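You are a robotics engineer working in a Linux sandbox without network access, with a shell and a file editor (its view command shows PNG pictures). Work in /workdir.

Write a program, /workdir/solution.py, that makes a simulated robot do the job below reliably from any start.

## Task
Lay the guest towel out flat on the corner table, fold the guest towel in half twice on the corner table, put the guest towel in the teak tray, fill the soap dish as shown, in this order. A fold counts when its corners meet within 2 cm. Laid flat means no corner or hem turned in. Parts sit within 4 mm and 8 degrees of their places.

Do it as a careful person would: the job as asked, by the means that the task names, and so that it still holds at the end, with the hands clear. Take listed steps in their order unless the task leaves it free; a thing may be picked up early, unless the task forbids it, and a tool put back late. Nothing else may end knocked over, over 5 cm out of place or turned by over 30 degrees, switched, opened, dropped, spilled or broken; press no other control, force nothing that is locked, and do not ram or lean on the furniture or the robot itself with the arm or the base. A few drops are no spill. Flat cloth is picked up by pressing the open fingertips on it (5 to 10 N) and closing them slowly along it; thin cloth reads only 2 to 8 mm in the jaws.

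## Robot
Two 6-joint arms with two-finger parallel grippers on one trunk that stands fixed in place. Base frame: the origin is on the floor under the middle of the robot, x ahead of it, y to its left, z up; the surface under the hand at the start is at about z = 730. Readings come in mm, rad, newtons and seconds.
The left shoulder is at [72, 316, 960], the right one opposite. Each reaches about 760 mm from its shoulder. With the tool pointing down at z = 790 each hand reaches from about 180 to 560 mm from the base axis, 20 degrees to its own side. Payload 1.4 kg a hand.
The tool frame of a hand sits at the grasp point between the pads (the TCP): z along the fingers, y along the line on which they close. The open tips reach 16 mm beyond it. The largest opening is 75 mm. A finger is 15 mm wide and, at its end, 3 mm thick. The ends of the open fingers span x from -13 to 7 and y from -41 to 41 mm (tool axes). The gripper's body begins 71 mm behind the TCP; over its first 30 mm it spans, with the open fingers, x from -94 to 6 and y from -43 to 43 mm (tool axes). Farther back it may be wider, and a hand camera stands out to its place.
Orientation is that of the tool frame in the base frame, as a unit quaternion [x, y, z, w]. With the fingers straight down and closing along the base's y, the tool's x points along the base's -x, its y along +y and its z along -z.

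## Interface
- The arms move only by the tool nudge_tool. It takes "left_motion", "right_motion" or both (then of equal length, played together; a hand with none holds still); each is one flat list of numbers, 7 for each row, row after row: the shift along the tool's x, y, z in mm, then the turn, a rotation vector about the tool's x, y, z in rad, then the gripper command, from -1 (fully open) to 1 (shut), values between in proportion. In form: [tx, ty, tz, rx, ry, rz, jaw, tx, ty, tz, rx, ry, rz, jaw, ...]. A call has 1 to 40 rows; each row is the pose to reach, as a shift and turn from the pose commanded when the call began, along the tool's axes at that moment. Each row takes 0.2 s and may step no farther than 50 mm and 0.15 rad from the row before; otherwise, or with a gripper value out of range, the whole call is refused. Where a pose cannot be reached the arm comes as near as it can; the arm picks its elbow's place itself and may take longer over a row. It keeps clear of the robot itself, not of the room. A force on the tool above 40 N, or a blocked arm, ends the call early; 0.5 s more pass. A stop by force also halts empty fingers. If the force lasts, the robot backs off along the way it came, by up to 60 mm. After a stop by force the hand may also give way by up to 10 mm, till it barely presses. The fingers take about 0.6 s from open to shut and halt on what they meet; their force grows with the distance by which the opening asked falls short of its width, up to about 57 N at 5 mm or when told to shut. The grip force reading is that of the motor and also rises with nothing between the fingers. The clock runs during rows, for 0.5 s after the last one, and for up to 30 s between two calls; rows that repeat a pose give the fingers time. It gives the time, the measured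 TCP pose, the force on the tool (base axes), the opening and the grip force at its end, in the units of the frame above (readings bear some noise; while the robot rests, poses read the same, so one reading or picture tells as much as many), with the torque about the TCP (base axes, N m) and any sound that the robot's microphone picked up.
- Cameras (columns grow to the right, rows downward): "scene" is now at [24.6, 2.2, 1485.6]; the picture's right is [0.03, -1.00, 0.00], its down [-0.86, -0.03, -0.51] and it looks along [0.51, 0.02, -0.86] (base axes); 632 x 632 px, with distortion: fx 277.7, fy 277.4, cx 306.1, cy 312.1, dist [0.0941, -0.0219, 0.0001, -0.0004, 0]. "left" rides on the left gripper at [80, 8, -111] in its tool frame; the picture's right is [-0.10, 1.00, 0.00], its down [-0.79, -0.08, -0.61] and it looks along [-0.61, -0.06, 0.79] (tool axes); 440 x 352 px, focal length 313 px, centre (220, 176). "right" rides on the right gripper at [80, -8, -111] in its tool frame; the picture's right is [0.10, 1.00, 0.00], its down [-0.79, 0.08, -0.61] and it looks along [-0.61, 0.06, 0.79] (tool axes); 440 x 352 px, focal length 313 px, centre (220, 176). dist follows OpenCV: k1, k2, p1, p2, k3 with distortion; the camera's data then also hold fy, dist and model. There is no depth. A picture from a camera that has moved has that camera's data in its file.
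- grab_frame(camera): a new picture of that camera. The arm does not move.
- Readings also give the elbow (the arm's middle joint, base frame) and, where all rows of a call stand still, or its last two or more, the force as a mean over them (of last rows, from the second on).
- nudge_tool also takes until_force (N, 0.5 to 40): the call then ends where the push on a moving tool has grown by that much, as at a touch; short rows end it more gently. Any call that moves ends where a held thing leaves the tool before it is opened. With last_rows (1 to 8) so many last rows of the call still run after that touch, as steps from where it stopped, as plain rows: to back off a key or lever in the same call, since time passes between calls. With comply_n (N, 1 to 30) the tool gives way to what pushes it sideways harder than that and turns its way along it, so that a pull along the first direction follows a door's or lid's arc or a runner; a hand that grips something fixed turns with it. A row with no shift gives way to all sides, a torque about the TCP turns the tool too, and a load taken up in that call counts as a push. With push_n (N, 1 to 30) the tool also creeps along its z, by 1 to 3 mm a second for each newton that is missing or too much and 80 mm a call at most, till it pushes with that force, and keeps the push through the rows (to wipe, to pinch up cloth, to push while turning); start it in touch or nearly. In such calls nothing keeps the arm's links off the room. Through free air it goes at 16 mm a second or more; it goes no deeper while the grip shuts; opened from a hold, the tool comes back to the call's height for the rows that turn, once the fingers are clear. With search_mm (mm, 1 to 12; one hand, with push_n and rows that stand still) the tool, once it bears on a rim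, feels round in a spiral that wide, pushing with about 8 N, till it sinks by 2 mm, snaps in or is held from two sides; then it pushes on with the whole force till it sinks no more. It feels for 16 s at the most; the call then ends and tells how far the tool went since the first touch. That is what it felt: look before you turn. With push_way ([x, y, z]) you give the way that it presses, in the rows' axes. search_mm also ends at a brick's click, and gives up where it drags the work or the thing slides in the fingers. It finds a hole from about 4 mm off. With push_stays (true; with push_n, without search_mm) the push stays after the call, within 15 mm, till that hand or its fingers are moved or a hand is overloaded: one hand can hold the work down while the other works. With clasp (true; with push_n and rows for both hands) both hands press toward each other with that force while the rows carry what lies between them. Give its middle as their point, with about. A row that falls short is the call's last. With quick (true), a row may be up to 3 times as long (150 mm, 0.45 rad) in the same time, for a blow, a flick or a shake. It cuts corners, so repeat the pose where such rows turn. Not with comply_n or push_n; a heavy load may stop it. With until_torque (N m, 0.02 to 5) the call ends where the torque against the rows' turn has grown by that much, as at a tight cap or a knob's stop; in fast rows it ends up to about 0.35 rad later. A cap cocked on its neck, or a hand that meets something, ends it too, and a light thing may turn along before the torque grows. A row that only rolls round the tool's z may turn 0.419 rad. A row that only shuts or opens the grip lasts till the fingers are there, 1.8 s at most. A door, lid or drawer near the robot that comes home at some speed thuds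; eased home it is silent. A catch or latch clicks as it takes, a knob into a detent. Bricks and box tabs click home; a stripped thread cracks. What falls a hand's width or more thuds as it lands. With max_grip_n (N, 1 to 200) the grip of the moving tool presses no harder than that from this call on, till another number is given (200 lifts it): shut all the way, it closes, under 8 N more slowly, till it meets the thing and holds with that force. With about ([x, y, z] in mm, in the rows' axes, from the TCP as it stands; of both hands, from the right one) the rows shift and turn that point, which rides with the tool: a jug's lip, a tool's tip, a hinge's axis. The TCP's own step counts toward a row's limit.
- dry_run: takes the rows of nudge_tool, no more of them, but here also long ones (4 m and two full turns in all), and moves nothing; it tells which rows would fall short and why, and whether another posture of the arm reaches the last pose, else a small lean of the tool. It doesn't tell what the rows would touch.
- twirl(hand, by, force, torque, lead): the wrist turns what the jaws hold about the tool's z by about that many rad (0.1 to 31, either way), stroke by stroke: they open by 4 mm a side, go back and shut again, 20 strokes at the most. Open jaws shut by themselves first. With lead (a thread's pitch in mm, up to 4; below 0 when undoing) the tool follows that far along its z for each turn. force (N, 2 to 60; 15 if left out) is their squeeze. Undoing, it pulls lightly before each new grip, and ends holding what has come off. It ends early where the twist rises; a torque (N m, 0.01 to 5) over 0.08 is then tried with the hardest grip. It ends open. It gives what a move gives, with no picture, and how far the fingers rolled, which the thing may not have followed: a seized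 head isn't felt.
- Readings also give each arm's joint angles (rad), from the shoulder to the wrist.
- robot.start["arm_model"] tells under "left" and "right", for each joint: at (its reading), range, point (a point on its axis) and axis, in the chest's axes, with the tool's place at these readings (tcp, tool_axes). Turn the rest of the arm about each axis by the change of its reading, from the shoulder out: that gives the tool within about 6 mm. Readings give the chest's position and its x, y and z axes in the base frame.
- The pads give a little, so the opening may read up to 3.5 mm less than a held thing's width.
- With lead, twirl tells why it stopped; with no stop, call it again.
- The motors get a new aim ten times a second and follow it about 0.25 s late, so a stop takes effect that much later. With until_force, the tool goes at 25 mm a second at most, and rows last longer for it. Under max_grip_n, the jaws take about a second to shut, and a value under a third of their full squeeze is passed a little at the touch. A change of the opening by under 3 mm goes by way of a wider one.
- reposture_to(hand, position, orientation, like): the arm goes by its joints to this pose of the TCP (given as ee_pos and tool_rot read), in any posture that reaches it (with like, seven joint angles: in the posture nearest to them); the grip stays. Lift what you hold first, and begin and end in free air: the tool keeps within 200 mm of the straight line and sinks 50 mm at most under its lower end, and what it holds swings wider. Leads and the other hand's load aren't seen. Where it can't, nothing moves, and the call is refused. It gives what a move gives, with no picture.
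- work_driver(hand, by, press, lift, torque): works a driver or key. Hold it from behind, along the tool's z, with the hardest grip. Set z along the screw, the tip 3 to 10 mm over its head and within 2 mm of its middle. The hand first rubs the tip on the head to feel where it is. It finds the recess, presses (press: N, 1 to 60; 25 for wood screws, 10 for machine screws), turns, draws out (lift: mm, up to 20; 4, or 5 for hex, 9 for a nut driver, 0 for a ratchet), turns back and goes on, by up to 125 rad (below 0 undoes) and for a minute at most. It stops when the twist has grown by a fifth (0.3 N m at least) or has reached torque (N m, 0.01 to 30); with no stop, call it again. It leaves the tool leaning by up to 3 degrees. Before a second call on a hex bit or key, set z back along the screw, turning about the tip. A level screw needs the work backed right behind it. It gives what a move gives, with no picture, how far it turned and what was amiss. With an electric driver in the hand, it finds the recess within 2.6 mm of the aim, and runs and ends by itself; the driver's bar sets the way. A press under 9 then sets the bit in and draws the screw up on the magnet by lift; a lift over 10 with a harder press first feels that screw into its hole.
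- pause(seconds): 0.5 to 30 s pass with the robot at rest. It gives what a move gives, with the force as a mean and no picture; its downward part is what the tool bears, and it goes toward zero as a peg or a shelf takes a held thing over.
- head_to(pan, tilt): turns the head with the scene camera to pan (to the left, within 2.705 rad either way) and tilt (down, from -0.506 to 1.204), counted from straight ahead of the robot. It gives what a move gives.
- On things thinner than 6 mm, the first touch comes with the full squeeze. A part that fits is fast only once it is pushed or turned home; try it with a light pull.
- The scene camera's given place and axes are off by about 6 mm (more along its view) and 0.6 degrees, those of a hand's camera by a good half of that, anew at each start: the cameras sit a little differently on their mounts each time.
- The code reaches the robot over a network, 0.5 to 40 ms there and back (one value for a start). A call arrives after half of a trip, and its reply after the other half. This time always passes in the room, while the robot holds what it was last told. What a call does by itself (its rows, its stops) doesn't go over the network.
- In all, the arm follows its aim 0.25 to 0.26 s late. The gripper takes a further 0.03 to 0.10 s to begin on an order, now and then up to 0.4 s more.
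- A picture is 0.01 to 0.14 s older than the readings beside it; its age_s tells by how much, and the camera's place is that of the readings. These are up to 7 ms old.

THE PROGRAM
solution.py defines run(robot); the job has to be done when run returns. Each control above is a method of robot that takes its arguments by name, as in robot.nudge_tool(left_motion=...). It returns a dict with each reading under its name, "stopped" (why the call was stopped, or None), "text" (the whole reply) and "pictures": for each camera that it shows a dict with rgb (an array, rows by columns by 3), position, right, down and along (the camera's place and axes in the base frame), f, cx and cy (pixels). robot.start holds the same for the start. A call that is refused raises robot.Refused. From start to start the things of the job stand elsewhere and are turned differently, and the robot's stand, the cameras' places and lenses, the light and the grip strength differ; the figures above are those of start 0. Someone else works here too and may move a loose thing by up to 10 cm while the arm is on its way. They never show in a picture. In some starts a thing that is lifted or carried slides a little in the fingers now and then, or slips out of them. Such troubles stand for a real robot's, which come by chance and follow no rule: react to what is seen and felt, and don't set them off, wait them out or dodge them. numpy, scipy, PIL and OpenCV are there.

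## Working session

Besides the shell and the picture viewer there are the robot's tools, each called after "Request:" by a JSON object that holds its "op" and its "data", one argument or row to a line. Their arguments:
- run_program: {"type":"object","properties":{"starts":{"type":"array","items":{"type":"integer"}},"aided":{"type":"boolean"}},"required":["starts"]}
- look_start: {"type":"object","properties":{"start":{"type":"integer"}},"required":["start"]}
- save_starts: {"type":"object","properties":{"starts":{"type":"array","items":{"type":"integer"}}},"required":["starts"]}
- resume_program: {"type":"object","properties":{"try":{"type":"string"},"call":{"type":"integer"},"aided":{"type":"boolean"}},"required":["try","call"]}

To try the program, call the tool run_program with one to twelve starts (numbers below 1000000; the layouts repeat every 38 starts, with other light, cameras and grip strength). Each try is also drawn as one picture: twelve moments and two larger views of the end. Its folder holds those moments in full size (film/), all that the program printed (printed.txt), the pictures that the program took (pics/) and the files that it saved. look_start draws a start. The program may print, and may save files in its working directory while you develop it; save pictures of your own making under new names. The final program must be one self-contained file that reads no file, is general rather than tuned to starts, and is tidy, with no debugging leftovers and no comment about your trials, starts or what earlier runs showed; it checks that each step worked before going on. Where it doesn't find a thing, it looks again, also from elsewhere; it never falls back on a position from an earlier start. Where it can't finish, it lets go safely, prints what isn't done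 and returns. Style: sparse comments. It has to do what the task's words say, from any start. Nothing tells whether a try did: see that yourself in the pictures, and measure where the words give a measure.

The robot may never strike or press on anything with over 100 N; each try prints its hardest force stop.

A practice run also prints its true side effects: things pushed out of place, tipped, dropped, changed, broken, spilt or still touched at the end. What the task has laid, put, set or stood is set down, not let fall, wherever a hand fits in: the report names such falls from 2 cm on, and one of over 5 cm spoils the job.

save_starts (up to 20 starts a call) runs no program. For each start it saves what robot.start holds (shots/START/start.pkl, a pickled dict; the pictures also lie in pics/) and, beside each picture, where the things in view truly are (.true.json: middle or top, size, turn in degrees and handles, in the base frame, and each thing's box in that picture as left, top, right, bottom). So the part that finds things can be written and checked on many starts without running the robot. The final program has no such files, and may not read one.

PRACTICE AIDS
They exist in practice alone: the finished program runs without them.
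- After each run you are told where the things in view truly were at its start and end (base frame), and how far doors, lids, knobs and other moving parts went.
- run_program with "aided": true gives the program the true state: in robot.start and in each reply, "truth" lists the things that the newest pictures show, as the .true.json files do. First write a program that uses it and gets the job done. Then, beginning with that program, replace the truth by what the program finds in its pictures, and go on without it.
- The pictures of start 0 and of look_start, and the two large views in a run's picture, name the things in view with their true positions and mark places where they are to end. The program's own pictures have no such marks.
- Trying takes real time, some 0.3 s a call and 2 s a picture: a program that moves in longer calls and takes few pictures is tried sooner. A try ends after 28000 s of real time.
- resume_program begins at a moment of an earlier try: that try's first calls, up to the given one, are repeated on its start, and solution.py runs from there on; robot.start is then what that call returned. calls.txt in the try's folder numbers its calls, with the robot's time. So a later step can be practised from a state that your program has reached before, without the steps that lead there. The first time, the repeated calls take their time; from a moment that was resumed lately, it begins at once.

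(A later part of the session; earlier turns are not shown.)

```bash
cd /workdir; cat src/a_geom.py src/c_motion.py
```

```text
"""Lays out a guest towel, folds it twice, puts it in the tray and fills the soap dish.

Lengths are in mm, angles in rad. A pose is (x, y, z, heading, lean_x, lean_y): the hand
camera looks along the heading, and the lean is the way the fingers point off the vertical.
"""
import re

import cv2
import numpy as np
from scipy import ndimage
from scipy.optimize import least_squares
from scipy.spatial.transform import Rotation

TABLE_Z = 730.0
TABLE_SIZE = (590.0, 1130.0)
TOWEL_LENGTH, TOWEL_WIDTH = 500.0, 300.0
# A seated part is the box of its colour that shows once it is in the dish.
SIZES = {"tray": (320.0, 220.0, 28.0), "dish": (107.0, 67.0, 17.0), "lid": (107.0, 67.0, 29.0),
         "drainer": (96.0, 56.0, 22.0), "bar": (68.0, 40.0, 21.0),
         "seated lid": (107.0, 67.0, 46.0), "seated drainer": (96.0, 56.0, 10.0), "seated bar": (68.0, 40.0, 10.0)}
COLOURS = {"tray": "wood", "lid": "blue", "dish": "blue", "drainer": "wood", "bar": "pink"}
KNOB_HEIGHT = 45.0
CARD_WIDTH, CARD_HEIGHT, CARD_SLOPE = 420.0, 265.0, 0.362

SIDES = ("left", "right")
BASES = {"left": np.array([60.0, 300.0]), "right": np.array([60.0, -300.0])}
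PLATE_FRONT, PLATE_SIDE, PLATE_Z = 168.0, 440.0, 866.0
TIP = 16.0
OPEN, SHUT = 75.0, 0.0
UP = np.array([0.0, 0.0, 1.0])
DOWN = np.diag([-1.0, 1.0, -1.0])


class Trouble(Exception):
    """A step did not work out."""


def persist(work, recover, tries):
    for left in reversed(range(tries)):
        try:
            return work()
        except Trouble as trouble:  #D
            note('TROUBLE', trouble); print('!', str(trouble)[4:28]); recover()  #D
            if not left: raise  #D
        except Trouble:
            recover()
            if not left:
                raise


# ---------------------------------------------------------------- geometry

def norm(v):
    return np.linalg.norm(v, axis=-1)


def unit(v):
    return v / np.maximum(norm(v), 1e-9)[..., None]


def way(angle):
    return np.stack([np.cos(angle), np.sin(angle)], -1)


def angle_of(v):
    return np.arctan2(v[..., 1], v[..., 0])


def across(v):
    return np.stack([-v[..., 1], v[..., 0]], -1)


def wrap(angle, period=2 * np.pi):
    return (angle + period / 2) % period - period / 2


def at_height(xy, z):
    xy = np.asarray(xy, float)
    return np.concatenate([xy, np.broadcast_to(z, xy.shape[:-1])[..., None]], -1)


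def rot(vector):
    return Rotation.from_rotvec(vector).as_matrix()


def rot_z(angle):
    return rot(np.multiply.outer(angle, UP))


def rot_vector(matrix):
    return Rotation.from_matrix(matrix).as_rotvec()


def product(*axes):
    return np.stack(np.meshgrid(*axes, indexing="ij"), -1).reshape(-1, len(axes))


def climb(score, start, steps, halvings=3):
    """Maximises score by moving one coordinate at a time."""
    best, top = np.array(start, float), score(np.array(start, float))
    for scale in 0.5 ** np.arange(halvings + 1):
        for _ in range(12):
            trials = best + scale * np.vstack([np.diag(steps), -np.diag(steps)])
            values = [score(trial) for trial in trials]
            if max(values) <= top:
                break
            best, top = trials[np.argmax(values)], max(values)
    return best, top


class Rect:
    """A rectangle on the table; size[0] runs along yaw."""

    def __init__(self, centre, yaw, size):
        self.centre, self.yaw = np.array(centre[:2], float), float(yaw)
        self.size = np.array(size[:2], float)
        self.axes = np.array([way(self.yaw), across(way(self.yaw))])

    def world(self, local):
        return self.centre + np.asarray(local, float) @ self.axes

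    def local(self, xy):
        return (np.asarray(xy, float) - self.centre) @ self.axes.T

    def corners(self):
        return self.world(np.array([[1, 1], [1, -1], [-1, -1], [-1, 1]]) * self.size / 2)

    def outline(self, count=8):
        corners = self.corners()
        return np.linspace(corners, np.roll(corners, -1, 0), count, endpoint=False, axis=1).reshape(-1, 2)

    def moved(self, ahead, aside=0):
        return Rect(self.world((ahead, aside)), self.yaw, self.size)

    def grown(self, margin):
        return Rect(self.centre, self.yaw, self.size + 2 * np.asarray(margin))

    def distance(self, xy):
        return box_distance(self.local(xy), self.size / 2)

    def gap(self, other):
        return min(self.distance(other.outline()).min(), other.distance(self.outline()).min())


def box_distance(local, half):
    excess = np.abs(local) - half
    return norm(np.maximum(excess, 0)) + np.minimum(excess.max(-1), 0)


class Grid:
    """Cells over a Rect: columns along its first axis, rows along its second."""

    def __init__(self, rect, step):
        self.rect, self.step = rect, step
        columns, rows = (rect.size / step).astype(int)
        self.shape = rows, columns
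        self.points = self.xy(np.dstack(np.meshgrid(np.arange(columns), np.arange(rows))))

    def xy(self, cells):
        return self.rect.world(np.asarray(cells) * self.step - self.rect.size / 2)

    def cells(self, xy):
        return (self.rect.local(xy) + self.rect.size / 2) / self.step

    def peak(self, image):
        _, value, _, cell = cv2.minMaxLoc(image)
        return value, self.xy(cell)


# ---------------------------------------------------------------- arms

# Balls round an arm, as (link, x, y, z, radius); the links are hand, wrist and forearm.
FINGER_BALLS = [(0, -3, y, 0, 14) for y in (-28, 28)] + [(0, -12, y, -45, 25) for y in (-42, 42)]
LOOSE_BALLS = np.array(FINGER_BALLS + [
    (0, -15, -42, -88, 28), (0, -15, 42, -88, 28), (0, -72, -18, -90, 28), (0, -72, 18, -90, 28), (0, -44, 0, -125, 32),
    (0, -104, -35, -83, 12), (0, -104, 35, -83, 12), (0, -44, 0, -166, 34), (0, 82, 0, -113, 22),
    (1, 66, 0, -8, 42), (1, 0, 0, -74, 52), (2, 0, 0, -84, 42)])
TIGHT_BALLS = np.array([
    (0, 95, 0, -128, 8), (0, 80, 0, -110, 18), (0, 14, 50, -68, 8), (0, 14, -50, -68, 8), (0, -65, -31, -135, 8), (0, -66, 32, -124, 5),
    (0, -107, 35, -81, 5), (0, -100, -35, -87, 3), (0, -5, -22, 0, 20), (0, -5, 22, 0, 20), (1, 54, 0, 0, 29),
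    (1, 0, 0, 4, 31), (1, 85, -16, 17, 10), (1, 66, 0, -26, 31), (1, 81, 15, 6, 17), (1, 84, -21, -5, 11),
    (1, 3, 0, -63, 48), (2, 11, 0, -61, 35), (2, 0, 0, -100, 42), *[(2, 0, 0, z, 48) for z in (-135, -170, -205, -240)]])
UPPER_ARM, FOREARM, WRIST = 264.0, 252.24, 74.0
LEANS = np.array(sorted(product(*[np.arange(-1.2, 1.21, 0.05)] * 2), key=norm))


def frame(pose):
    pose = np.asarray(pose, float)
    return rot(at_height(-across(pose[..., 4:6]), 0.0)) @ rot_z(pose[..., 3]) @ DOWN


def bearing(side, point):
    return angle_of(np.asarray(point, float)[..., :2] - BASES[side])


def make_pose(xy, z, heading, lean=(0, 0)):
    return np.array([xy[0], xy[1], z, heading, lean[0], lean[1]], float)


def shifted(pose, xy=(0, 0), z=0):
    return pose[:6] + make_pose(xy, z, 0)


def pose_of(side, position, axes):
    lean = unit(axes[:2, 2]) * np.arccos(np.clip(-axes[2, 2], -1, 1))
    level = frame(make_pose((0, 0), 0, 0, lean)).T @ axes
    out = bearing(side, position)
    return make_pose(position, position[2], out + wrap(-angle_of(level[:, 0]) - out), lean)


def arm_chain(side, poses, balls):
    """For each pose the slack to the joint limits (in about mm), and the centres of the balls."""
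    axes = frame(poses)
    fingers = axes[:, :, 2]
    palm = poses[:, :3] - 166.3 * fingers - 44 * axes[:, :, 0]
    out = at_height(way(bearing(side, palm)), 0.0)
    aside = np.cross(UP, out)
    swing = np.arcsin(np.clip((fingers * aside).sum(1), -1, 1))[:, None]
    pitch = np.arctan2(-fingers[:, 2], (fingers * out).sum(1))[:, None]
    link = np.cos(pitch) * out - np.sin(pitch) * UP
    level = np.cos(swing) * aside - np.sin(swing) * link
    roll = np.arccos(np.clip((axes[:, :, 1] * level).sum(1), -1, 1))
    shoulder, wrist = at_height(BASES[side], 960.0) + 20 * out, palm - WRIST * link
    span = norm(wrist - shoulder)
    bend = np.arccos(np.clip((span ** 2 - UPPER_ARM ** 2 - FOREARM ** 2) / (2 * UPPER_ARM * FOREARM), -1, 1))
    tip = np.arctan2(((wrist - shoulder) * out).sum(1), (wrist - shoulder)[:, 2])
    tip -= np.arctan2(FOREARM * np.sin(bend), UPPER_ARM + FOREARM * np.cos(bend))
    flex = pitch[:, 0] - tip - bend + 1.3306
    joints = np.min([2.74 - bend, 1.49 - np.abs(flex), 1.3 - np.abs(swing[:, 0]), 2.01 - roll, tip + 1.0], 0)
    elbow = shoulder + UPPER_ARM * (np.sin(tip)[:, None] * out + np.cos(tip)[:, None] * UP)
    links = [axes] + [np.stack([np.cross(along, aside), aside, along], 2) for along in (link, unit(wrist - elbow))]
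    origins, links = np.stack([poses[:, :3], palm, wrist], 1)[:, balls[:, 0]], np.stack(links, 1)[:, balls[:, 0]]
    return np.minimum(509 - span, 100 * joints), origins + (links * balls[:, None, 1:4]).sum(-1)


def arm_gaps(left, right):
    """The gaps between the arms, given by the centres of their balls."""
    radii = np.float32(TIGHT_BALLS[:, 4])
    squares = sum((left[..., :, None, axis] - right[..., None, :, axis]) ** 2 for axis in range(3))
    return (np.sqrt(squares) - (radii[:, None] + radii)).min((-1, -2))


class Arms:
    """Moves the hands through poses in the base frame, clear of the known obstacles."""

    def __init__(self, robot):
        self.robot, self.reading = robot, robot.start
        self.obstacles = [(Rect((PLATE_FRONT - 130, 0), 0, (260, 2 * PLATE_SIDE)), 0, PLATE_Z)]
        self.swing = {"left": 0.6, "right": 0.0}
        self.tilt = {side: np.zeros(2) for side in SIDES}
        self.aim = {side: np.append(self.pose(side), OPEN) for side in SIDES}
        self.adrift = set(SIDES)

    def pose(self, side):
        axes = Rotation.from_quat(self.reading[side + "_tool_rot"]).as_matrix()
        pose = pose_of(side, self.reading[side + "_ee_pos"], axes)
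        return 2 * pose - self.as_read(side, pose)

    def as_read(self, side, poses):
        """The poses less the tilt (outward, sideways) that the hand has beyond its readings."""
        poses = np.array(poses, float)
        out = way(bearing(side, poses))
        poses[..., 4:6] -= out * self.tilt[side][0] + across(out) * self.tilt[side][1]
        return poses

    def add_tilt(self, side, tilt):
        told = self.as_read(side, self.aim[side])
        self.tilt[side] += tilt
        self.aim[side] += told - self.as_read(side, self.aim[side])

    def gap(self, side):
        return self.reading[side + "_finger_gap"]

    def give(self, side):
        """How far the hand yields upward for each newton."""
        return (norm(self.aim[side][:2] - BASES[side]) / 350) ** 2

    def deeper(self, side, depth):
        """The aim, shifted so that the yielding arm presses straight down."""
        return shifted(self.aim[side], -0.45 * depth * way(bearing(side, self.aim[side])), -depth)

    def slack(self, side, poses):
        """How far each pose stays from joint limits and obstacles; negative if it will not do."""
        slack, centres = arm_chain(side, np.atleast_2d(self.as_read(side, poses)), LOOSE_BALLS)
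        radii = LOOSE_BALLS[:, 4]
        above = (centres[..., 2] - radii)[:, len(FINGER_BALLS):].min(1) - TABLE_Z
        slack = np.minimum(slack, above - 12)
        for rect, low, high in self.obstacles:
            local = at_height(rect.local(centres[..., :2]), centres[..., 2] - (low + high) / 2)
            gaps = box_distance(local, np.append(rect.size, high - low) / 2) - radii
            slack = np.minimum(slack, gaps.min(1) - 8)
        return slack

    def balls(self, side, poses):
        return np.float32(arm_chain(side, np.atleast_2d(self.as_read(side, poses)), TIGHT_BALLS)[1])

    def eased(self, side, pose):
        """The pose with as little extra lean as makes it possible."""
        for leans in (LEANS[:1], LEANS[:150], LEANS):
            trials = np.tile(pose, (len(leans), 1))
            trials[:, 4:6] += leans
            slack = np.minimum(self.slack(side, trials), 0)
            if slack.max() == 0:
                break
        return trials[slack.argmax()]

    def stance(self, side, point, headings, costs=0, cant=0.1):
        """The best pose at a point for one of the headings, with the fingertips nearly level, and its cost."""
        headings = np.atleast_1d(headings)
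        out = bearing(side, point)
        index, ahead, aside = product(range(len(headings)), np.arange(-0.6, 0.66, 0.04), np.linspace(-cant, cant, 9)).T
        index = index.astype(int)
        heading = out + wrap(headings[index] - out)
        lean = way(heading) * ahead[:, None] + across(way(heading)) * aside[:, None]
        poses = np.column_stack([np.tile(point, (len(index), 1)), heading, lean])
        cost = np.broadcast_to(costs, headings.shape)[index] + np.abs(ahead) + 0.4 * np.abs(aside) / max(cant, 0.1)
        cost += 0.03 * np.abs(heading - out) + np.where(self.slack(side, poses) < 3, np.inf, 0)
        return poses[cost.argmin()], cost.min()

    def move(self, ways, speed=40, rest=0, **options):
        """Takes each hand through its poses, in step; a seventh number in a pose is the jaws' opening."""
        paths = {side: [self.aim[side]] for side in ways}
        for goals in zip(*[np.atleast_2d(poses) if isinstance(poses, np.ndarray) else poses for poses in ways.values()]):
            legs = [(paths[side][-1], self.eased(side, np.append(goal, paths[side][-1][6])[:7]))
                    for side, goal in zip(ways, goals)]
            count = max(self._rows_for(start, end, speed) for start, end in legs)
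            for side, (start, end) in zip(ways, legs):
                paths[side] += [self.eased(side, pose) for pose in np.linspace(start, end, count + 1)[1:]]
        gaps = arm_gaps(*[self.balls(side, paths.get(side, self.aim[side])) for side in SIDES])
        if gaps.min() < 30: note('gap', gaps.min())  #D
        paths = np.stack([paths[side] for side in ways], 1)
        rows = []
        for start, end, gap in zip(paths, paths[1:], np.minimum(gaps[:-1], gaps[1:])):
            # Each arm lags its aim, so hands that are close together have to go slowly.
            stride = np.clip(0.4 * (gap - 8), 4, 49)
            count = max(self._rows_for(*leg, stride, 0.148) for leg in zip(start, end))
            rows += list(np.linspace(start, end, count + 1)[1:])
        rows += rows[-1:] * rest
        return all(self._send(list(ways), np.array(rows[k:k + 40]), options) for k in range(0, len(rows), 40))

    @staticmethod
    def _rows_for(start, end, speed, turn=0.12):
        step = end - start
        return int(np.ceil(max(norm(step[:3]) / speed, abs(step[6]) / speed, 1,
                               8 * norm(rot_vector(frame(start + step / 8) @ frame(start).T)) / turn,
                               8 * norm(rot_vector(frame(end - step / 8) @ frame(end).T)) / turn)))

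    def _send(self, sides, rows, options):
        motions = {}
        for side, path in zip(sides, rows.transpose(1, 0, 2)):
            axes, path = frame(self.as_read(side, self.aim[side])), self.as_read(side, path)
            steps = [(path[:, :3] - self.aim[side][:3]) @ axes, rot_vector(axes.T @ frame(path)),
                     np.clip(1 - 2 * path[:, 6:] / OPEN, -1, 1)]
            motions[side + "_motion"] = np.hstack(steps).ravel().tolist()
        self.reading = self.robot.nudge_tool(**motions, **options)
        done = not self.reading["stopped"] and "short" not in self.reading["text"]
        for side, goal in zip(sides, rows[-1]):
            self.aim[side] = goal if done else np.append(self.pose(side), goal[6])
        if not done:
            self.adrift.update(sides)
        # Cloth that settles in the jaws ends a call just as a lost thing does.
        slip = re.search(r"row (\d+).*left the tool", self.reading["stopped"] or "")
        if slip:
            return self.move(dict(zip(sides, rows[int(slip[1]) - 1:].transpose(1, 0, 2))), 45, **options)
        return done

    def grip(self, sides, opening, speed=25, **options):
        return self.move({side: np.append(self.aim[side][:6], opening) for side in sides}, speed, **options)

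    def travel(self, goals, speed=45, safe=TABLE_Z + 100):
        """Lifts the hands, swings them round their bases and lowers them to their goals."""
        ways = {}
        for side, goal in goals.items():
            ends = np.array([self.aim[side], np.append(goal, self.aim[side][6])[:7]])
            ends[:, 2] = np.maximum(ends[:, 2], safe)
            poses = np.linspace(*ends, 4)
            radii, angles = np.linspace(*norm(ends[:, :2] - BASES[side]), 4), np.linspace(*bearing(side, ends), 4)
            poses[:, :2] = BASES[side] + radii[:, None] * way(angles)
            ways[side] = list(poses) + [goal]
        return self.move(ways, speed)

    def settle(self, goals, tolerance=1.0, rounds=3):
        """Corrects the aim until the hands are read at their goals."""
        for _ in range(rounds):
            misses = {side: goal[:6] - self.pose(side) for side, goal in goals.items()}
            if max(max(norm(miss[:3]), 60 * norm(miss[3:])) for miss in misses.values()) < tolerance:
                break
            limit = np.repeat([15, 0.08], 3)
            self.move({side: self.aim[side][:6] + np.clip(miss, -limit, limit) for side, miss in misses.items()})

    def park(self, sides=SIDES):
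        """Takes the hands out of the scene camera's view of the table."""
        goals = {}
        for side in sides:
            out = self.swing[side]
            goal = make_pose(BASES[side] + 330 * way(out), 1210, out, 1.5 * way(out))
            if norm(goal - self.aim[side][:6]) > 1:
                goals[side] = goal
        if goals:
            self.travel(goals)
        for side in self.adrift & set(goals):
            turn = Rotation.from_matrix(frame(self.as_read(side, goals[side]))).as_quat()
            self.reading = self.robot.reposture_to(hand=side, position=goals[side][:3].tolist(), orientation=turn.tolist())
            self.aim[side] = np.append(goals[side], self.aim[side][6])
            self.adrift.remove(side)
```

```bash
cd /workdir; cat src/d_clothvision.py
```

```text
# ---------------------------------------------------------------- seeing the towel

CLOTH_Z = TABLE_Z + 3
LAYER = 5.0


class Corner:
    """A tip of the towel's outline; out is the heading in which it points."""

    def __init__(self, tip, out, spread=np.pi / 2, fit=0.0):
        self.tip, self.out, self.spread, self.fit = np.array(tip[:2], float), out, spread, fit

    @property
    def quality(self):
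        """Near one for a true corner that lies flat."""
        return self.fit - 0.5 * abs(self.spread - np.pi / 2)


def stack_z(layers):
    return CLOTH_Z + (layers - 1) * LAYER / 2


def cloth_evidence(view):
    other = np.max([view.colours[name] for name in ("beige", "wood", "pink", "blue")], 0)
    return view.colours["teal"] - other


def fit_corner(view, guess, search=0, z=CLOTH_Z, length=70):
    """Fits a wedge to the cloth's border near a guessed corner."""
    evidence = cloth_evidence(view)

    def score(wedges, depths=(-4, -1.5, 1.5, 4)):
        wedges = np.asarray(wedges)[..., None, :]
        edge, along, depth = product([-1, 1], np.linspace(5, length, 14), depths).T
        heading = way(wedges[..., 2] + np.pi + edge * wedges[..., 3] / 2)
        points = wedges[..., :2] + heading * along[:, None] - across(heading) * (edge * depth)[:, None]
        return (view.read(evidence, at_height(points, z)) * np.sign(depth)).mean(-1)

    offsets = np.arange(-search, search + 1, 3.0)
    trials = product(offsets, offsets, np.arange(-2, 3) * 0.1, [0]) + [*guess.tip, guess.out, guess.spread]
    best, fit = climb(score, trials[score(trials, (-7, -3, 3, 7)).argmax()], [2, 2, 0.05, 0.08])
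    return Corner(best, best[2], best[3], fit)


def sure_corner(view, guess, search=33, z=CLOTH_Z, length=70):
    corner = fit_corner(view, guess, search, z, length)
    if corner.fit < 0.15:
        raise Trouble("the towel's corner is not where it was")
    return corner


def towel_outline(view, table):
    """Evenly spaced points round the towel, anticlockwise, with its white stripe filled in."""
    grid = Grid(table.grown(60), 2.0)
    teal = np.uint8(view.chart(view.colours["teal"], grid, CLOTH_Z) > 0.5)
    mask = cv2.morphologyEx(cv2.morphologyEx(teal, cv2.MORPH_OPEN, disc(1)), cv2.MORPH_CLOSE, disc(8))
    contours = cv2.findContours(mask, cv2.RETR_EXTERNAL, cv2.CHAIN_APPROX_NONE)[0]
    contour = max(contours, key=cv2.contourArea, default=None)
    if contour is None or cv2.contourArea(contour) < 500:
        raise Trouble("the towel is not in sight")
    points = ndimage.gaussian_filter1d(grid.xy(contour[::-1, 0]), 1, axis=0, mode="wrap")
    run = np.cumsum(norm(points - np.roll(points, 1, 0)))
    marks = np.arange(0, run[-1], 2.0)
    return np.column_stack([np.interp(marks, run, axis, period=run[-1]) for axis in points.T])


def find_corners(view, outline):
    """The tips of an outline, the most corner-like first."""
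    before, after = unit(np.roll(outline, 20, 0) - outline), unit(np.roll(outline, -20, 0) - outline)
    spread = (angle_of(before) - angle_of(after)) % (2 * np.pi)
    tips = np.flatnonzero((spread == ndimage.minimum_filter1d(spread, 31, mode="wrap")) & (spread < 2.3))
    guesses = [Corner(outline[k], angle_of(-before[k] - after[k]), spread[k]) for k in tips]
    return sorted((fit_corner(view, guess, 3, length=48) for guess in guesses), key=lambda corner: -corner.quality)


def stripe_slant(view, site):
    """Positive if the white stripe runs to the left as it runs away from the robot."""
    peaks = []
    for slant in (0.55, -0.55):
        teal = view.chart(view.colours["teal"], Grid(Rect(site.centre, site.yaw + slant, (400, 300)), 2.0), CLOTH_Z)
        peaks.append(cv2.blur(cv2.morphologyEx(teal, cv2.MORPH_BLACKHAT, disc(9)), (45, 3)).max())
    return peaks[0] - peaks[1]


def bounding_rect(outline, yaw):
    """The smallest Rect round an outline, turned as nearly as possible to that yaw."""
    centre, _, degrees = cv2.minAreaRect(np.float32(outline))
    rect = Rect(centre, yaw + wrap(np.radians(degrees) - yaw, np.pi / 2), (0, 0))
    return Rect(centre, rect.yaw, np.ptp(rect.local(outline), axis=0))


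def edge_of(rect, end=1):
    """One end of a Rect, as a Rect of no depth whose first axis points outward."""
    return Rect(rect.world((end * rect.size[0] / 2, 0)), angle_of(end * rect.axes[0]), (0, rect.size[1]))


def corner_at(edge, flank):
    return Corner(edge.world((0, flank * edge.size[1] / 2)), edge.yaw + flank * np.pi / 4)


def fit_hem(view, guess, z):
    """Where the cloth ends, near a guessed edge."""
    evidence, half = cloth_evidence(view), guess.size[1] / 2
    share, depth = product(np.linspace(0.05, 1, 12), [-7, -3, 3, 7]).T
    spots = np.vstack([np.column_stack(spot) * [1, flank] for flank in (1, -1)
                       for spot in ((-depth, share * (half - 8)), (-8 - 60 * share, half - depth))])

    def score(places):
        places = np.asarray(places)[..., None, :]
        out = way(guess.yaw + places[..., 2])
        points = guess.world(places[..., :2]) + out * spots[:, :1] + across(out) * spots[:, 1:]
        return (view.read(evidence, at_height(points, z)) * np.tile(np.sign(depth), 4)).mean(-1)

    trials = product(np.arange(-90, 51, 5), np.arange(-45, 46, 5), np.arange(-4, 5) * 0.05)
    best, _ = climb(score, trials[score(trials).argmax()], [2, 2, 0.02])
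    return Rect(guess.world(best[:2]), guess.yaw + best[2], guess.size)
```

```bash
cd /workdir; cat src/e_bench.py src/f_parts.py
```

```text
# ---------------------------------------------------------------- the workplace

CLEARANCE = 32.0


class Bench:
    """The robot together with what it has seen of the table."""

    def __init__(self, robot):
        self.robot, self.arms = robot, Arms(robot)
        self.table = self.card = self.tray_home = None
        self.things, self.stacked, self.reserved = {}, [], []
        self.mounts = {side: np.zeros(3) for side in SIDES}

    def shoot(self, side):
        hand = self.arms.pose(side)
        return self.robot.grab_frame(camera=side)["pictures"][side], hand, self.arms.as_read(side, hand), self.arms.gap(side)

    def look(self, camera="scene"):
        if camera in SIDES:
            return HandView(*self.shoot(camera), self.mounts[camera])
        return View(self.robot.grab_frame(camera=camera)["pictures"][camera])

    def views(self):
        """Pictures of the table: first as the head stands, then with it turned to either side."""
        pan, tilt = self.robot.start["head pan, tilt"]
        self.arms.park()
        yield self.look()
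        for turn in (0.35, -0.35):
            self.robot.head_to(pan=pan + turn, tilt=tilt)
            view = self.look()
            self.robot.head_to(pan=pan, tilt=tilt)
            yield view

    def find(self, name):
        if name not in self.things:
            raise Trouble(f"the {name} is not in sight")
        return self.things[name]

    def shoot_at(self, side, name, heading):
        length = SIZES[name][0]
        pose = make_pose(self.find(name).centre - 0.38 * length * way(heading), TABLE_Z + 45 + 0.5 * length, heading)
        ahead = bearing(side, pose)
        pose[3] = ahead + np.clip(wrap(heading - ahead), -1.8, 1.8)
        self.arms.travel({side: np.append(pose, OPEN)})
        return self.shoot(side)

    def sight_tray(self, heading):
        """The tray in the right hand's own reckoning."""
        view = HandView(*self.shoot_at("right", "tray", heading), self.mounts["right"])
        place, fit = fit_part(view, "tray", place_of(self.find("tray")), (42, 10, 0.12, 0.02))
        note('tray seen', place[:3] - place_of(self.find("tray"))[:3], fit)  #D
        if fit < 0.25:
            raise Trouble("the tray is not where it was")
        return Rect(place, self.table.yaw + wrap(place[3] - self.table.yaw, np.pi), SIZES["tray"])

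    def calibrate(self, side, name):
        """Learns the camera's mount from the fingers, and the hand's tilt from a thing that stands level."""
        arms = self.arms
        for _ in range(3):
            rect = self.find(name)
            shots = [self.shoot_at(side, name, bearing(side, rect.centre) + turn) for turn in (-0.7, 0, 0.7)]
            self.mounts[side] = find_mount([HandView(*shot, np.zeros(3)) for shot in shots])
            tilts = []
            for shot in shots:
                view = HandView(*shot, self.mounts[side])
                place, fit = fit_part(view, name, place_of(rect), (42, 20, 0.18, 0.08))
                note('calib', side, self.mounts[side], fit, place[:3] - [*rect.centre, TABLE_Z], np.degrees(Rect((0, 0), bearing(side, view.hand), (0, 0)).local(-place[4:])))  #D
                if fit > 0.35:
                    tilts.append(Rect((0, 0), bearing(side, view.hand), (0, 0)).local(-place[4:]))
            if len(tilts) > 1:
                return arms.add_tilt(side, np.median(tilts, 0))
            self.refresh()
        raise Trouble(f"the {name} is not in sight")

    def survey(self):
        for view in self.views():
            self.table = find_table(view)
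            self.card = self.table and find_card(view, self.table)
            if self.card:
                break
        else:
            raise Trouble("the table is not in sight")
        table, card, (depth, length) = self.table, self.card, TABLE_SIZE
        walls = [Rect(table.world((depth / 2 + 200, 0)), table.yaw, (400, 3000)),
                 Rect(table.world((0, -length / 2 - 200)), table.yaw, (3000, 400))]
        self.arms.obstacles += [(wall, 0, 2500) for wall in walls] + [(walls[1].grown(200), 1380, 2500)]
        for up in np.linspace(0, CARD_HEIGHT, 5, endpoint=False):
            slab = Rect(card.world((up * CARD_SLOPE + 60, 0)), card.yaw, (120, CARD_WIDTH + 20))
            self.arms.obstacles.append((slab, TABLE_Z, TABLE_Z + up + CARD_HEIGHT / 5))
        self.arms.swing["right"] = np.clip((table.corners()[:, 1].min() + 560) / 350, -1.1, 0)
        self.refresh()

    def refresh(self):
        """Parks the hands and finds the things anew."""
        self.things = {}
        for view in self.views():
            self.things = max(self.things, find_things(view, self.table, self.card, self.stacked), key=len)
            if len(self.things) + len(self.stacked) == len(COLOURS):
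                break


def choose_site(bench):
    """The patch of table for the flat towel that is easiest to reach and to clear."""
    table, things = bench.table, bench.things

    def cost(site):
        corners = site.corners()
        behind_plate = np.maximum(corners[:, 0] - PLATE_FRONT - 55, np.abs(corners[:, 1]) - PLATE_SIDE - 130)
        margins = [-table.distance(corners).max() - 22, behind_plate.min(), site.gap(bench.card) - 25,
                   site.gap(bench.find("dish")) - CLEARANCE]
        reaches = np.array([norm(corners[0] - BASES["left"]), norm(corners[1] - BASES["right"])])
        gaps = np.array([site.gap(rect) for rect in things.values()])
        return (-0.5 * np.minimum(margins, 0).sum() + (np.maximum(reaches - 500, 0) ** 2).sum() / 8000
                + (gaps < CLEARANCE).sum() + ramp(gaps, 80, CLEARANCE).sum() + reaches.sum() / 1000)

    spots = table.world(product(np.arange(-125, -50, 5), np.arange(-40, 101, 5)))
    return min((Rect(spot, table.yaw, (TOWEL_WIDTH, TOWEL_LENGTH)) for spot in spots), key=cost)


def tray_berth(bench, site):
    """The place nearest to the tray's own that leaves the site free."""
    table, tray = bench.table, bench.find("tray")
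    skew = wrap(table.yaw - tray.yaw, np.pi)
    for share in (0, 0.5, 1):
        for shift in np.arange(0, 400, 5):
            berth = Rect(tray.centre - shift * table.axes[1], tray.yaw + share * skew, tray.size)
            if table.local(berth.corners())[:, 1].min() < 25 - TABLE_SIZE[1] / 2:
                break
            if site.gap(berth) > CLEARANCE + 45:
                return berth
    return berth


def slide_tray(bench, goal):
    """Slides the tray by its left rim."""
    arms = bench.arms

    def miss():
        tray = bench.find("tray")
        return np.append(goal.centre - tray.centre, wrap(goal.yaw - tray.yaw, np.pi))

    def slide():
        tray = bench.sight_tray(bearing("right", bench.find("tray").centre))
        track = [Rect(place, place[2], tray.size) for place in [*tray.centre, tray.yaw] + np.linspace(0, miss(), 3)]
        rims = [rect.world((0, tray.size[1] / 2 - 2)) for rect in track]
        grasp, cost = arms.stance("right", at_height(rims[0], TABLE_Z + SIZES["tray"][2]), tray.yaw + np.array([0, np.pi]), cant=0.25)
        if np.isinf(cost):
            raise Trouble("the tray is out of reach")
        arms.travel({"right": np.append(shifted(grasp, z=35), 32)})
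        arms.settle({"right": shifted(grasp, z=25)}, 2, 2)
        arms.move({"right": shifted(arms.aim["right"], z=-25)}, speed=15, rest=1)
        peek('rim', ['right'])  #D
        arms.grip(["right"], SHUT, speed=14)
        if arms.gap("right") > 1:
            bench.tray_home = bench.tray_home or bench.find("tray")
            arms.move({"right": [make_pose(rim, grasp[2] + 2, grasp[3] + rect.yaw - tray.yaw, grasp[4:])
                                 for rim, rect in zip(rims[1:], track[1:])]}, speed=12, rest=1)
        arms.grip(["right"], 32, rest=1)
        bench.refresh()
        note('tray off', miss())  #D
        if norm(miss()[:2]) > 22 or abs(miss()[2]) > 0.17:
            raise Trouble("the tray did not slide to its place")

    persist(slide, bench.refresh, 4)


# ---------------------------------------------------------------- the soap set

SEATS = {"drainer": 5.0, "bar": 19.0, "lid": 17.0}
GRIP_HEIGHTS = {"drainer": 11.0, "bar": 9.0, "lid": 36.0}
GRIP_WIDTHS = {"drainer": 56.0, "bar": 40.0, "lid": 20.0}
TOPS = {"tray": 40.0, "dish": 40.0, "lid": 53.0, "drainer": 22.0, "bar": 21.0}
HOVER = 24.0


def vantages(view, name, place):
    """Shifts of the hand, rated by their shortness and by how they show both long and short edges of a thing."""
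    shifts = product(*[np.arange(-90, 91, 15)] * 2, [0], [0], [0], [0])
    points, _, weights = edge_points(name, place - shifts, view.eye, 10)
    shown = (view.read(view.clear, points) * weights).reshape(-1, 2, 2, 20).sum((1, 3))
    return shifts, np.minimum(shown, 6).prod(1) - norm(shifts) / 12


class Part:
    """One part of the soap set, moved by the left hand; a place is the pose of a thing's foot."""

    def __init__(self, bench, name):
        self.bench, self.arms, self.name = bench, bench.arms, name
        self.opening = min(GRIP_WIDTHS[name] + 22, OPEN)
        self.offset, self.turn, self.lean = np.zeros(3), 0.0, 0.0
        self.skew = np.zeros(2)

    def hand_at(self, place, above=0):
        heading = place[3] + self.turn
        pose = make_pose(place, place[2] + above, heading, self.lean * way(heading))
        pose[:3] += rot_z(heading) @ self.offset
        pose[3] = bearing("left", pose) + wrap(heading - bearing("left", pose))
        return pose

    def choose_grip(self, *places):
        """Finds a grip that suits all places; gives them, each turned the way round that it is to be met, and the cost."""
        options = []
        for turn, lean in product(np.arange(8 if self.name == "lid" else 1) * np.pi / 8, np.arange(-0.5, 0.71, 0.05)):
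            self.turn, self.lean = turn, lean
            self.offset = np.array([0, 0, GRIP_HEIGHTS[self.name] + 7]) - (TIP - 7) * np.array([np.sin(lean), 0, -np.cos(lean)])
            cost, chosen = abs(lean) + 0.1 * abs(turn - np.pi / 2) * (self.name == "lid"), []
            for place in places:
                ways = [place, place + make_pose((0, 0), 0, np.pi)]
                slack = np.min([self.arms.slack("left", [self.hand_at(one, above) for one in ways]) for above in (-5, 45)], 0)
                cost += 0.02 * max(15 - slack.max(), 0) + 0.08 * max(3 - slack.max(), 0)
                chosen.append(ways[slack.argmax()])
            options.append((cost, turn, lean, self.offset, chosen))
        cost, self.turn, self.lean, self.offset, chosen = min(options, key=lambda option: option[0])
        note('grip', self.name, cost, np.degrees(self.turn), self.lean)  #D
        return *chosen, cost

    def view_of(self, place):
        """Looks at a place from the posture in which it is to be met."""
        pose = self.hand_at(place, 10 - GRIP_HEIGHTS[self.name])
        pose[:3] += frame(pose) @ (15, 0, -60)
        self.arms.travel({"left": np.append(pose, OPEN)})
        return self.bench.look("left")

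    def locate(self, view, name, place, doubt=(42, 20, 0.25, 0.02), least=0.28):
        """Finds a thing in the hand's own reckoning."""
        found, fit = fit_part(view, name, place, doubt)
        note('locate', name, found[:3] - place[:3], np.degrees(found[3:] - place[3:]), fit)  #D
        if fit < least:
            raise Trouble(f"the {name} is not where it was")
        return found

    def is_held(self):
        return self.arms.aim["left"][6] == SHUT and abs(self.arms.gap("left") - GRIP_WIDTHS[self.name]) < 7

    def look_past(self):
        """Notes where the part is in the fingers, and gives the view of what lies round it."""
        if not self.is_held():
            raise Trouble(f"the {self.name} is not in the fingers")
        view, size = self.bench.look("left"), SIZES[self.name]
        hand = view.hand
        guess = np.append(hand[:3] - rot_z(hand[3]) @ self.offset, [hand[3] - self.turn, 0, 0])
        place = self.locate(view, self.name, guess, (12, 1, 0.13, 0.05))
        if norm(place[4:]) > 0.16:
            raise Trouble(f"the {self.name} has tipped in the fingers")
        self.offset, self.turn = rot_z(-hand[3]) @ (hand - place)[:3], hand[3] - place[3]
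        view.hide(box_points(Rect(place, place[3], size), size[2]) + UP * (place[2] - TABLE_Z))
        return view

    def pick(self, place):
        arms = self.arms
        arms.grip(["left"], self.opening)
        for above in (HOVER - 4, HOVER - 14, 0):
            arms.settle({"left": self.hand_at(place, above)}, 1.5, 1 + (above == 0))
        arms.grip(["left"], SHUT, speed=OPEN, rest=3, max_grip_n=30)
        self.offset[2] = arms.pose("left")[2] - place[2]
        arms.move({"left": shifted(arms.aim["left"], z=40)}, speed=12, rest=1)
        self.look_past()

    def fetch(self, place):
        found = self.locate(self.view_of(place), self.name, place)
        self.skew = found[:2] - place[:2]
        self.arms.move({"left": self.hand_at(found, HOVER + 4)}, speed=20, rest=1)
        self.pick(self.locate(self.bench.look("left"), self.name, found, (9, 4, 0.07, 0.02), 0.42))

    def carry(self, place):
        """Takes the part over a place, no higher than the things on its way call for."""
        path = np.linspace(self.arms.aim["left"][:2], place[:2], 12)
        tops = [TOPS[name] for name, rect in self.bench.things.items() if name != self.name and rect.distance(path).min() < 100]
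        goal = self.hand_at(place, max(tops, default=12) + 18)
        self.arms.travel({"left": goal}, speed=20, safe=goal[2])

    def lower(self, seat):
        """Lowers the part until it bears; gives how far it stays above its seat."""
        arms, limit = self.arms, 16
        for _ in range(16):
            miss = seat - arms.pose("left")
            height, miss[2] = -miss[2], -5
            arms.move({"left": arms.aim["left"][:6] + np.clip(miss, -6, 6) * [1, 1, 1, 0.5, 0, 0]})
            above, force = arms.pose("left")[2] - seat[2], arms.reading["left_ft_force"][2]
            if height - above > 3.5:
                limit = force + 4
            if force > limit or above < -12:
                break
        note('down', arms.pose('left')[:2] - seat[:2], above, 'true', '')  #D
        return above

    def let_go(self):
        arms = self.arms
        arms.move({"left": arms.deeper("left", -max(arms.reading["left_ft_force"][2] - 1, 0) * arms.give("left"))})
        arms.grip(["left"], self.opening, speed=OPEN, rest=2, max_grip_n=200)
        arms.move({"left": shifted(arms.aim["left"], z=50)}, speed=15)

    def free_spot(self):
        """The nearest place with room all round at which the part is easy to take again."""
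        bench, here = self.bench, self.arms.aim["left"]
        others = [rect for name, rect in bench.things.items() if name != self.name] + [bench.card] + bench.reserved
        spots = [Rect(bench.table.world(spot[:2]), bench.table.yaw + spot[2] - self.turn, SIZES[self.name])
                 for spot in product(np.arange(-260, 150, 20), np.arange(0, 540, 20), [-np.pi / 2, 0, np.pi / 2])]
        slacks = self.arms.slack("left", [self.hand_at(place_of(spot), -10) for spot in spots])

        def cost(spot, slack):
            margins = [spot.gap(other) - 50 for other in others]
            margins += [-2 * (bench.table.distance(spot.corners()).max() + 20), 3 * (slack - 5),
                        0.5 * (spot.centre[0] - 290), 0.5 * (470 - norm(spot.centre - BASES["left"]))]
            return norm(spot.centre - here[:2]) - (np.minimum(margins, 0) ** 3).sum() / 20

        return shifted(place_of(spots[np.argmin(list(map(cost, spots, slacks)))]), self.skew)

    def put_down(self):
        """Empties the hand on a free spot."""
        if self.is_held():
            spot = self.free_spot()
            self.carry(spot)
            self.lower(self.hand_at(spot))
        self.let_go()
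        self.bench.refresh()

    def set_aside(self):
        start, _ = self.choose_grip(place_of(self.bench.find(self.name)))
        self.fetch(start)
        self.put_down()

    def confirm_dish(self, dish):
        """Makes sure that the dish still stands under the held part, which may hide it."""
        arms, view, over = self.arms, self.look_past(), self.arms.aim["left"][:6]
        shifts, merits = vantages(view, "dish", dish)
        shift = shifts[np.argmax(merits + np.minimum(arms.slack("left", over + shifts), 0))]
        note('vantage', shift[:2], merits.max())  #D
        if shift.any():
            arms.move({"left": [shifted(over, z=12), shifted(over + shift, z=12)]}, speed=15, rest=1)
            view = self.look_past()
            arms.move({"left": shifted(over, z=12)}, speed=15)
        return self.locate(view, "dish", dish, (12, 0.5, 0.07, 0.01))

    def line_up(self, dish):
        """Brings the held part right over the dish; gives the hand's pose once it is seated."""
        for _ in range(4):
            self.arms.settle({"left": self.hand_at(dish, SEATS[self.name] + HOVER)}, 0.8, 4)
            view = self.look_past()
            seen, fit = fit_part(view, "dish", dish, (6, 0.5, 0.03, 0.01))
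            note('dish', seen[:3] - dish[:3], fit, 'true', rel(self.name))  #D
            dish = seen if fit > 0.35 else dish
            seat = self.hand_at(dish, SEATS[self.name])
            note('miss', (seat - view.hand)[:2], np.degrees(seat - view.hand)[3])  #D
            if norm(seat[:2] - view.hand[:2]) < 1.3:
                break
        return seat

    def check_seat(self, dish):
        """Looks whether the part sits in its place, and takes it up again if not."""
        shape = "seated " + self.name
        rise = SIZES[self.name][2] - SIZES[shape][2]
        view = self.view_of(shifted(dish, z=SEATS[self.name]))
        if self.name != "lid":
            dish = fit_part(view, "dish", dish, (24, 2, 0.07, 0.02))[0]
        seat = shifted(dish, z=SEATS[self.name] + rise)
        # The rounded bar does not show its height; it is judged by its place alone.
        doubt, leeway = ((42, 0.3, 0.25, 0.005), 4.5) if self.name == "bar" else ((42, 9, 0.25, 0.1), 8)
        found = self.locate(view, shape, seat, doubt)
        off = found - seat
        note('SEAT', off[:3], np.degrees(off[3:]), 'true', rel(self.name))  #D
        if norm(off[:2]) > leeway or off[2] > 5.5 or abs(off[3]) > 0.1 or norm(off[4:]) > 0.095:
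            self.pick(shifted(found, z=2 - rise))
            raise Trouble(f"the {self.name} does not sit in its place")

    def stack(self):
        """Puts the part into or on to the dish."""
        bench = self.bench
        if "dish" not in bench.things:
            self.set_aside()
        if self.name not in bench.things:
            return self.check_seat(self.choose_grip(place_of(bench.find("dish")))[0])
        for last in (False, True):
            start, dish, cost = self.choose_grip(place_of(bench.find(self.name)), place_of(bench.find("dish")))
            if cost < 0.45 or last:
                break
            self.set_aside()
        dish = self.locate(self.view_of(dish), "dish", dish)
        self.fetch(start)
        self.carry(dish)
        dish = self.confirm_dish(dish)
        for dither in (0, 0, 1.5, -1.5, 0):
            seat = self.line_up(dish)
            if self.lower(shifted(seat, dither * way(seat[3]))) < 5.5:
                break
        self.let_go()
        self.check_seat(dish)


def fill_dish(bench):
    bench.reserved = []
    for name in SEATS:
        part = Part(bench, name)
        bench.refresh()
        persist(part.stack, part.put_down, 5)
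        bench.stacked.append(name)
        print(name, rel(name))  #D
```

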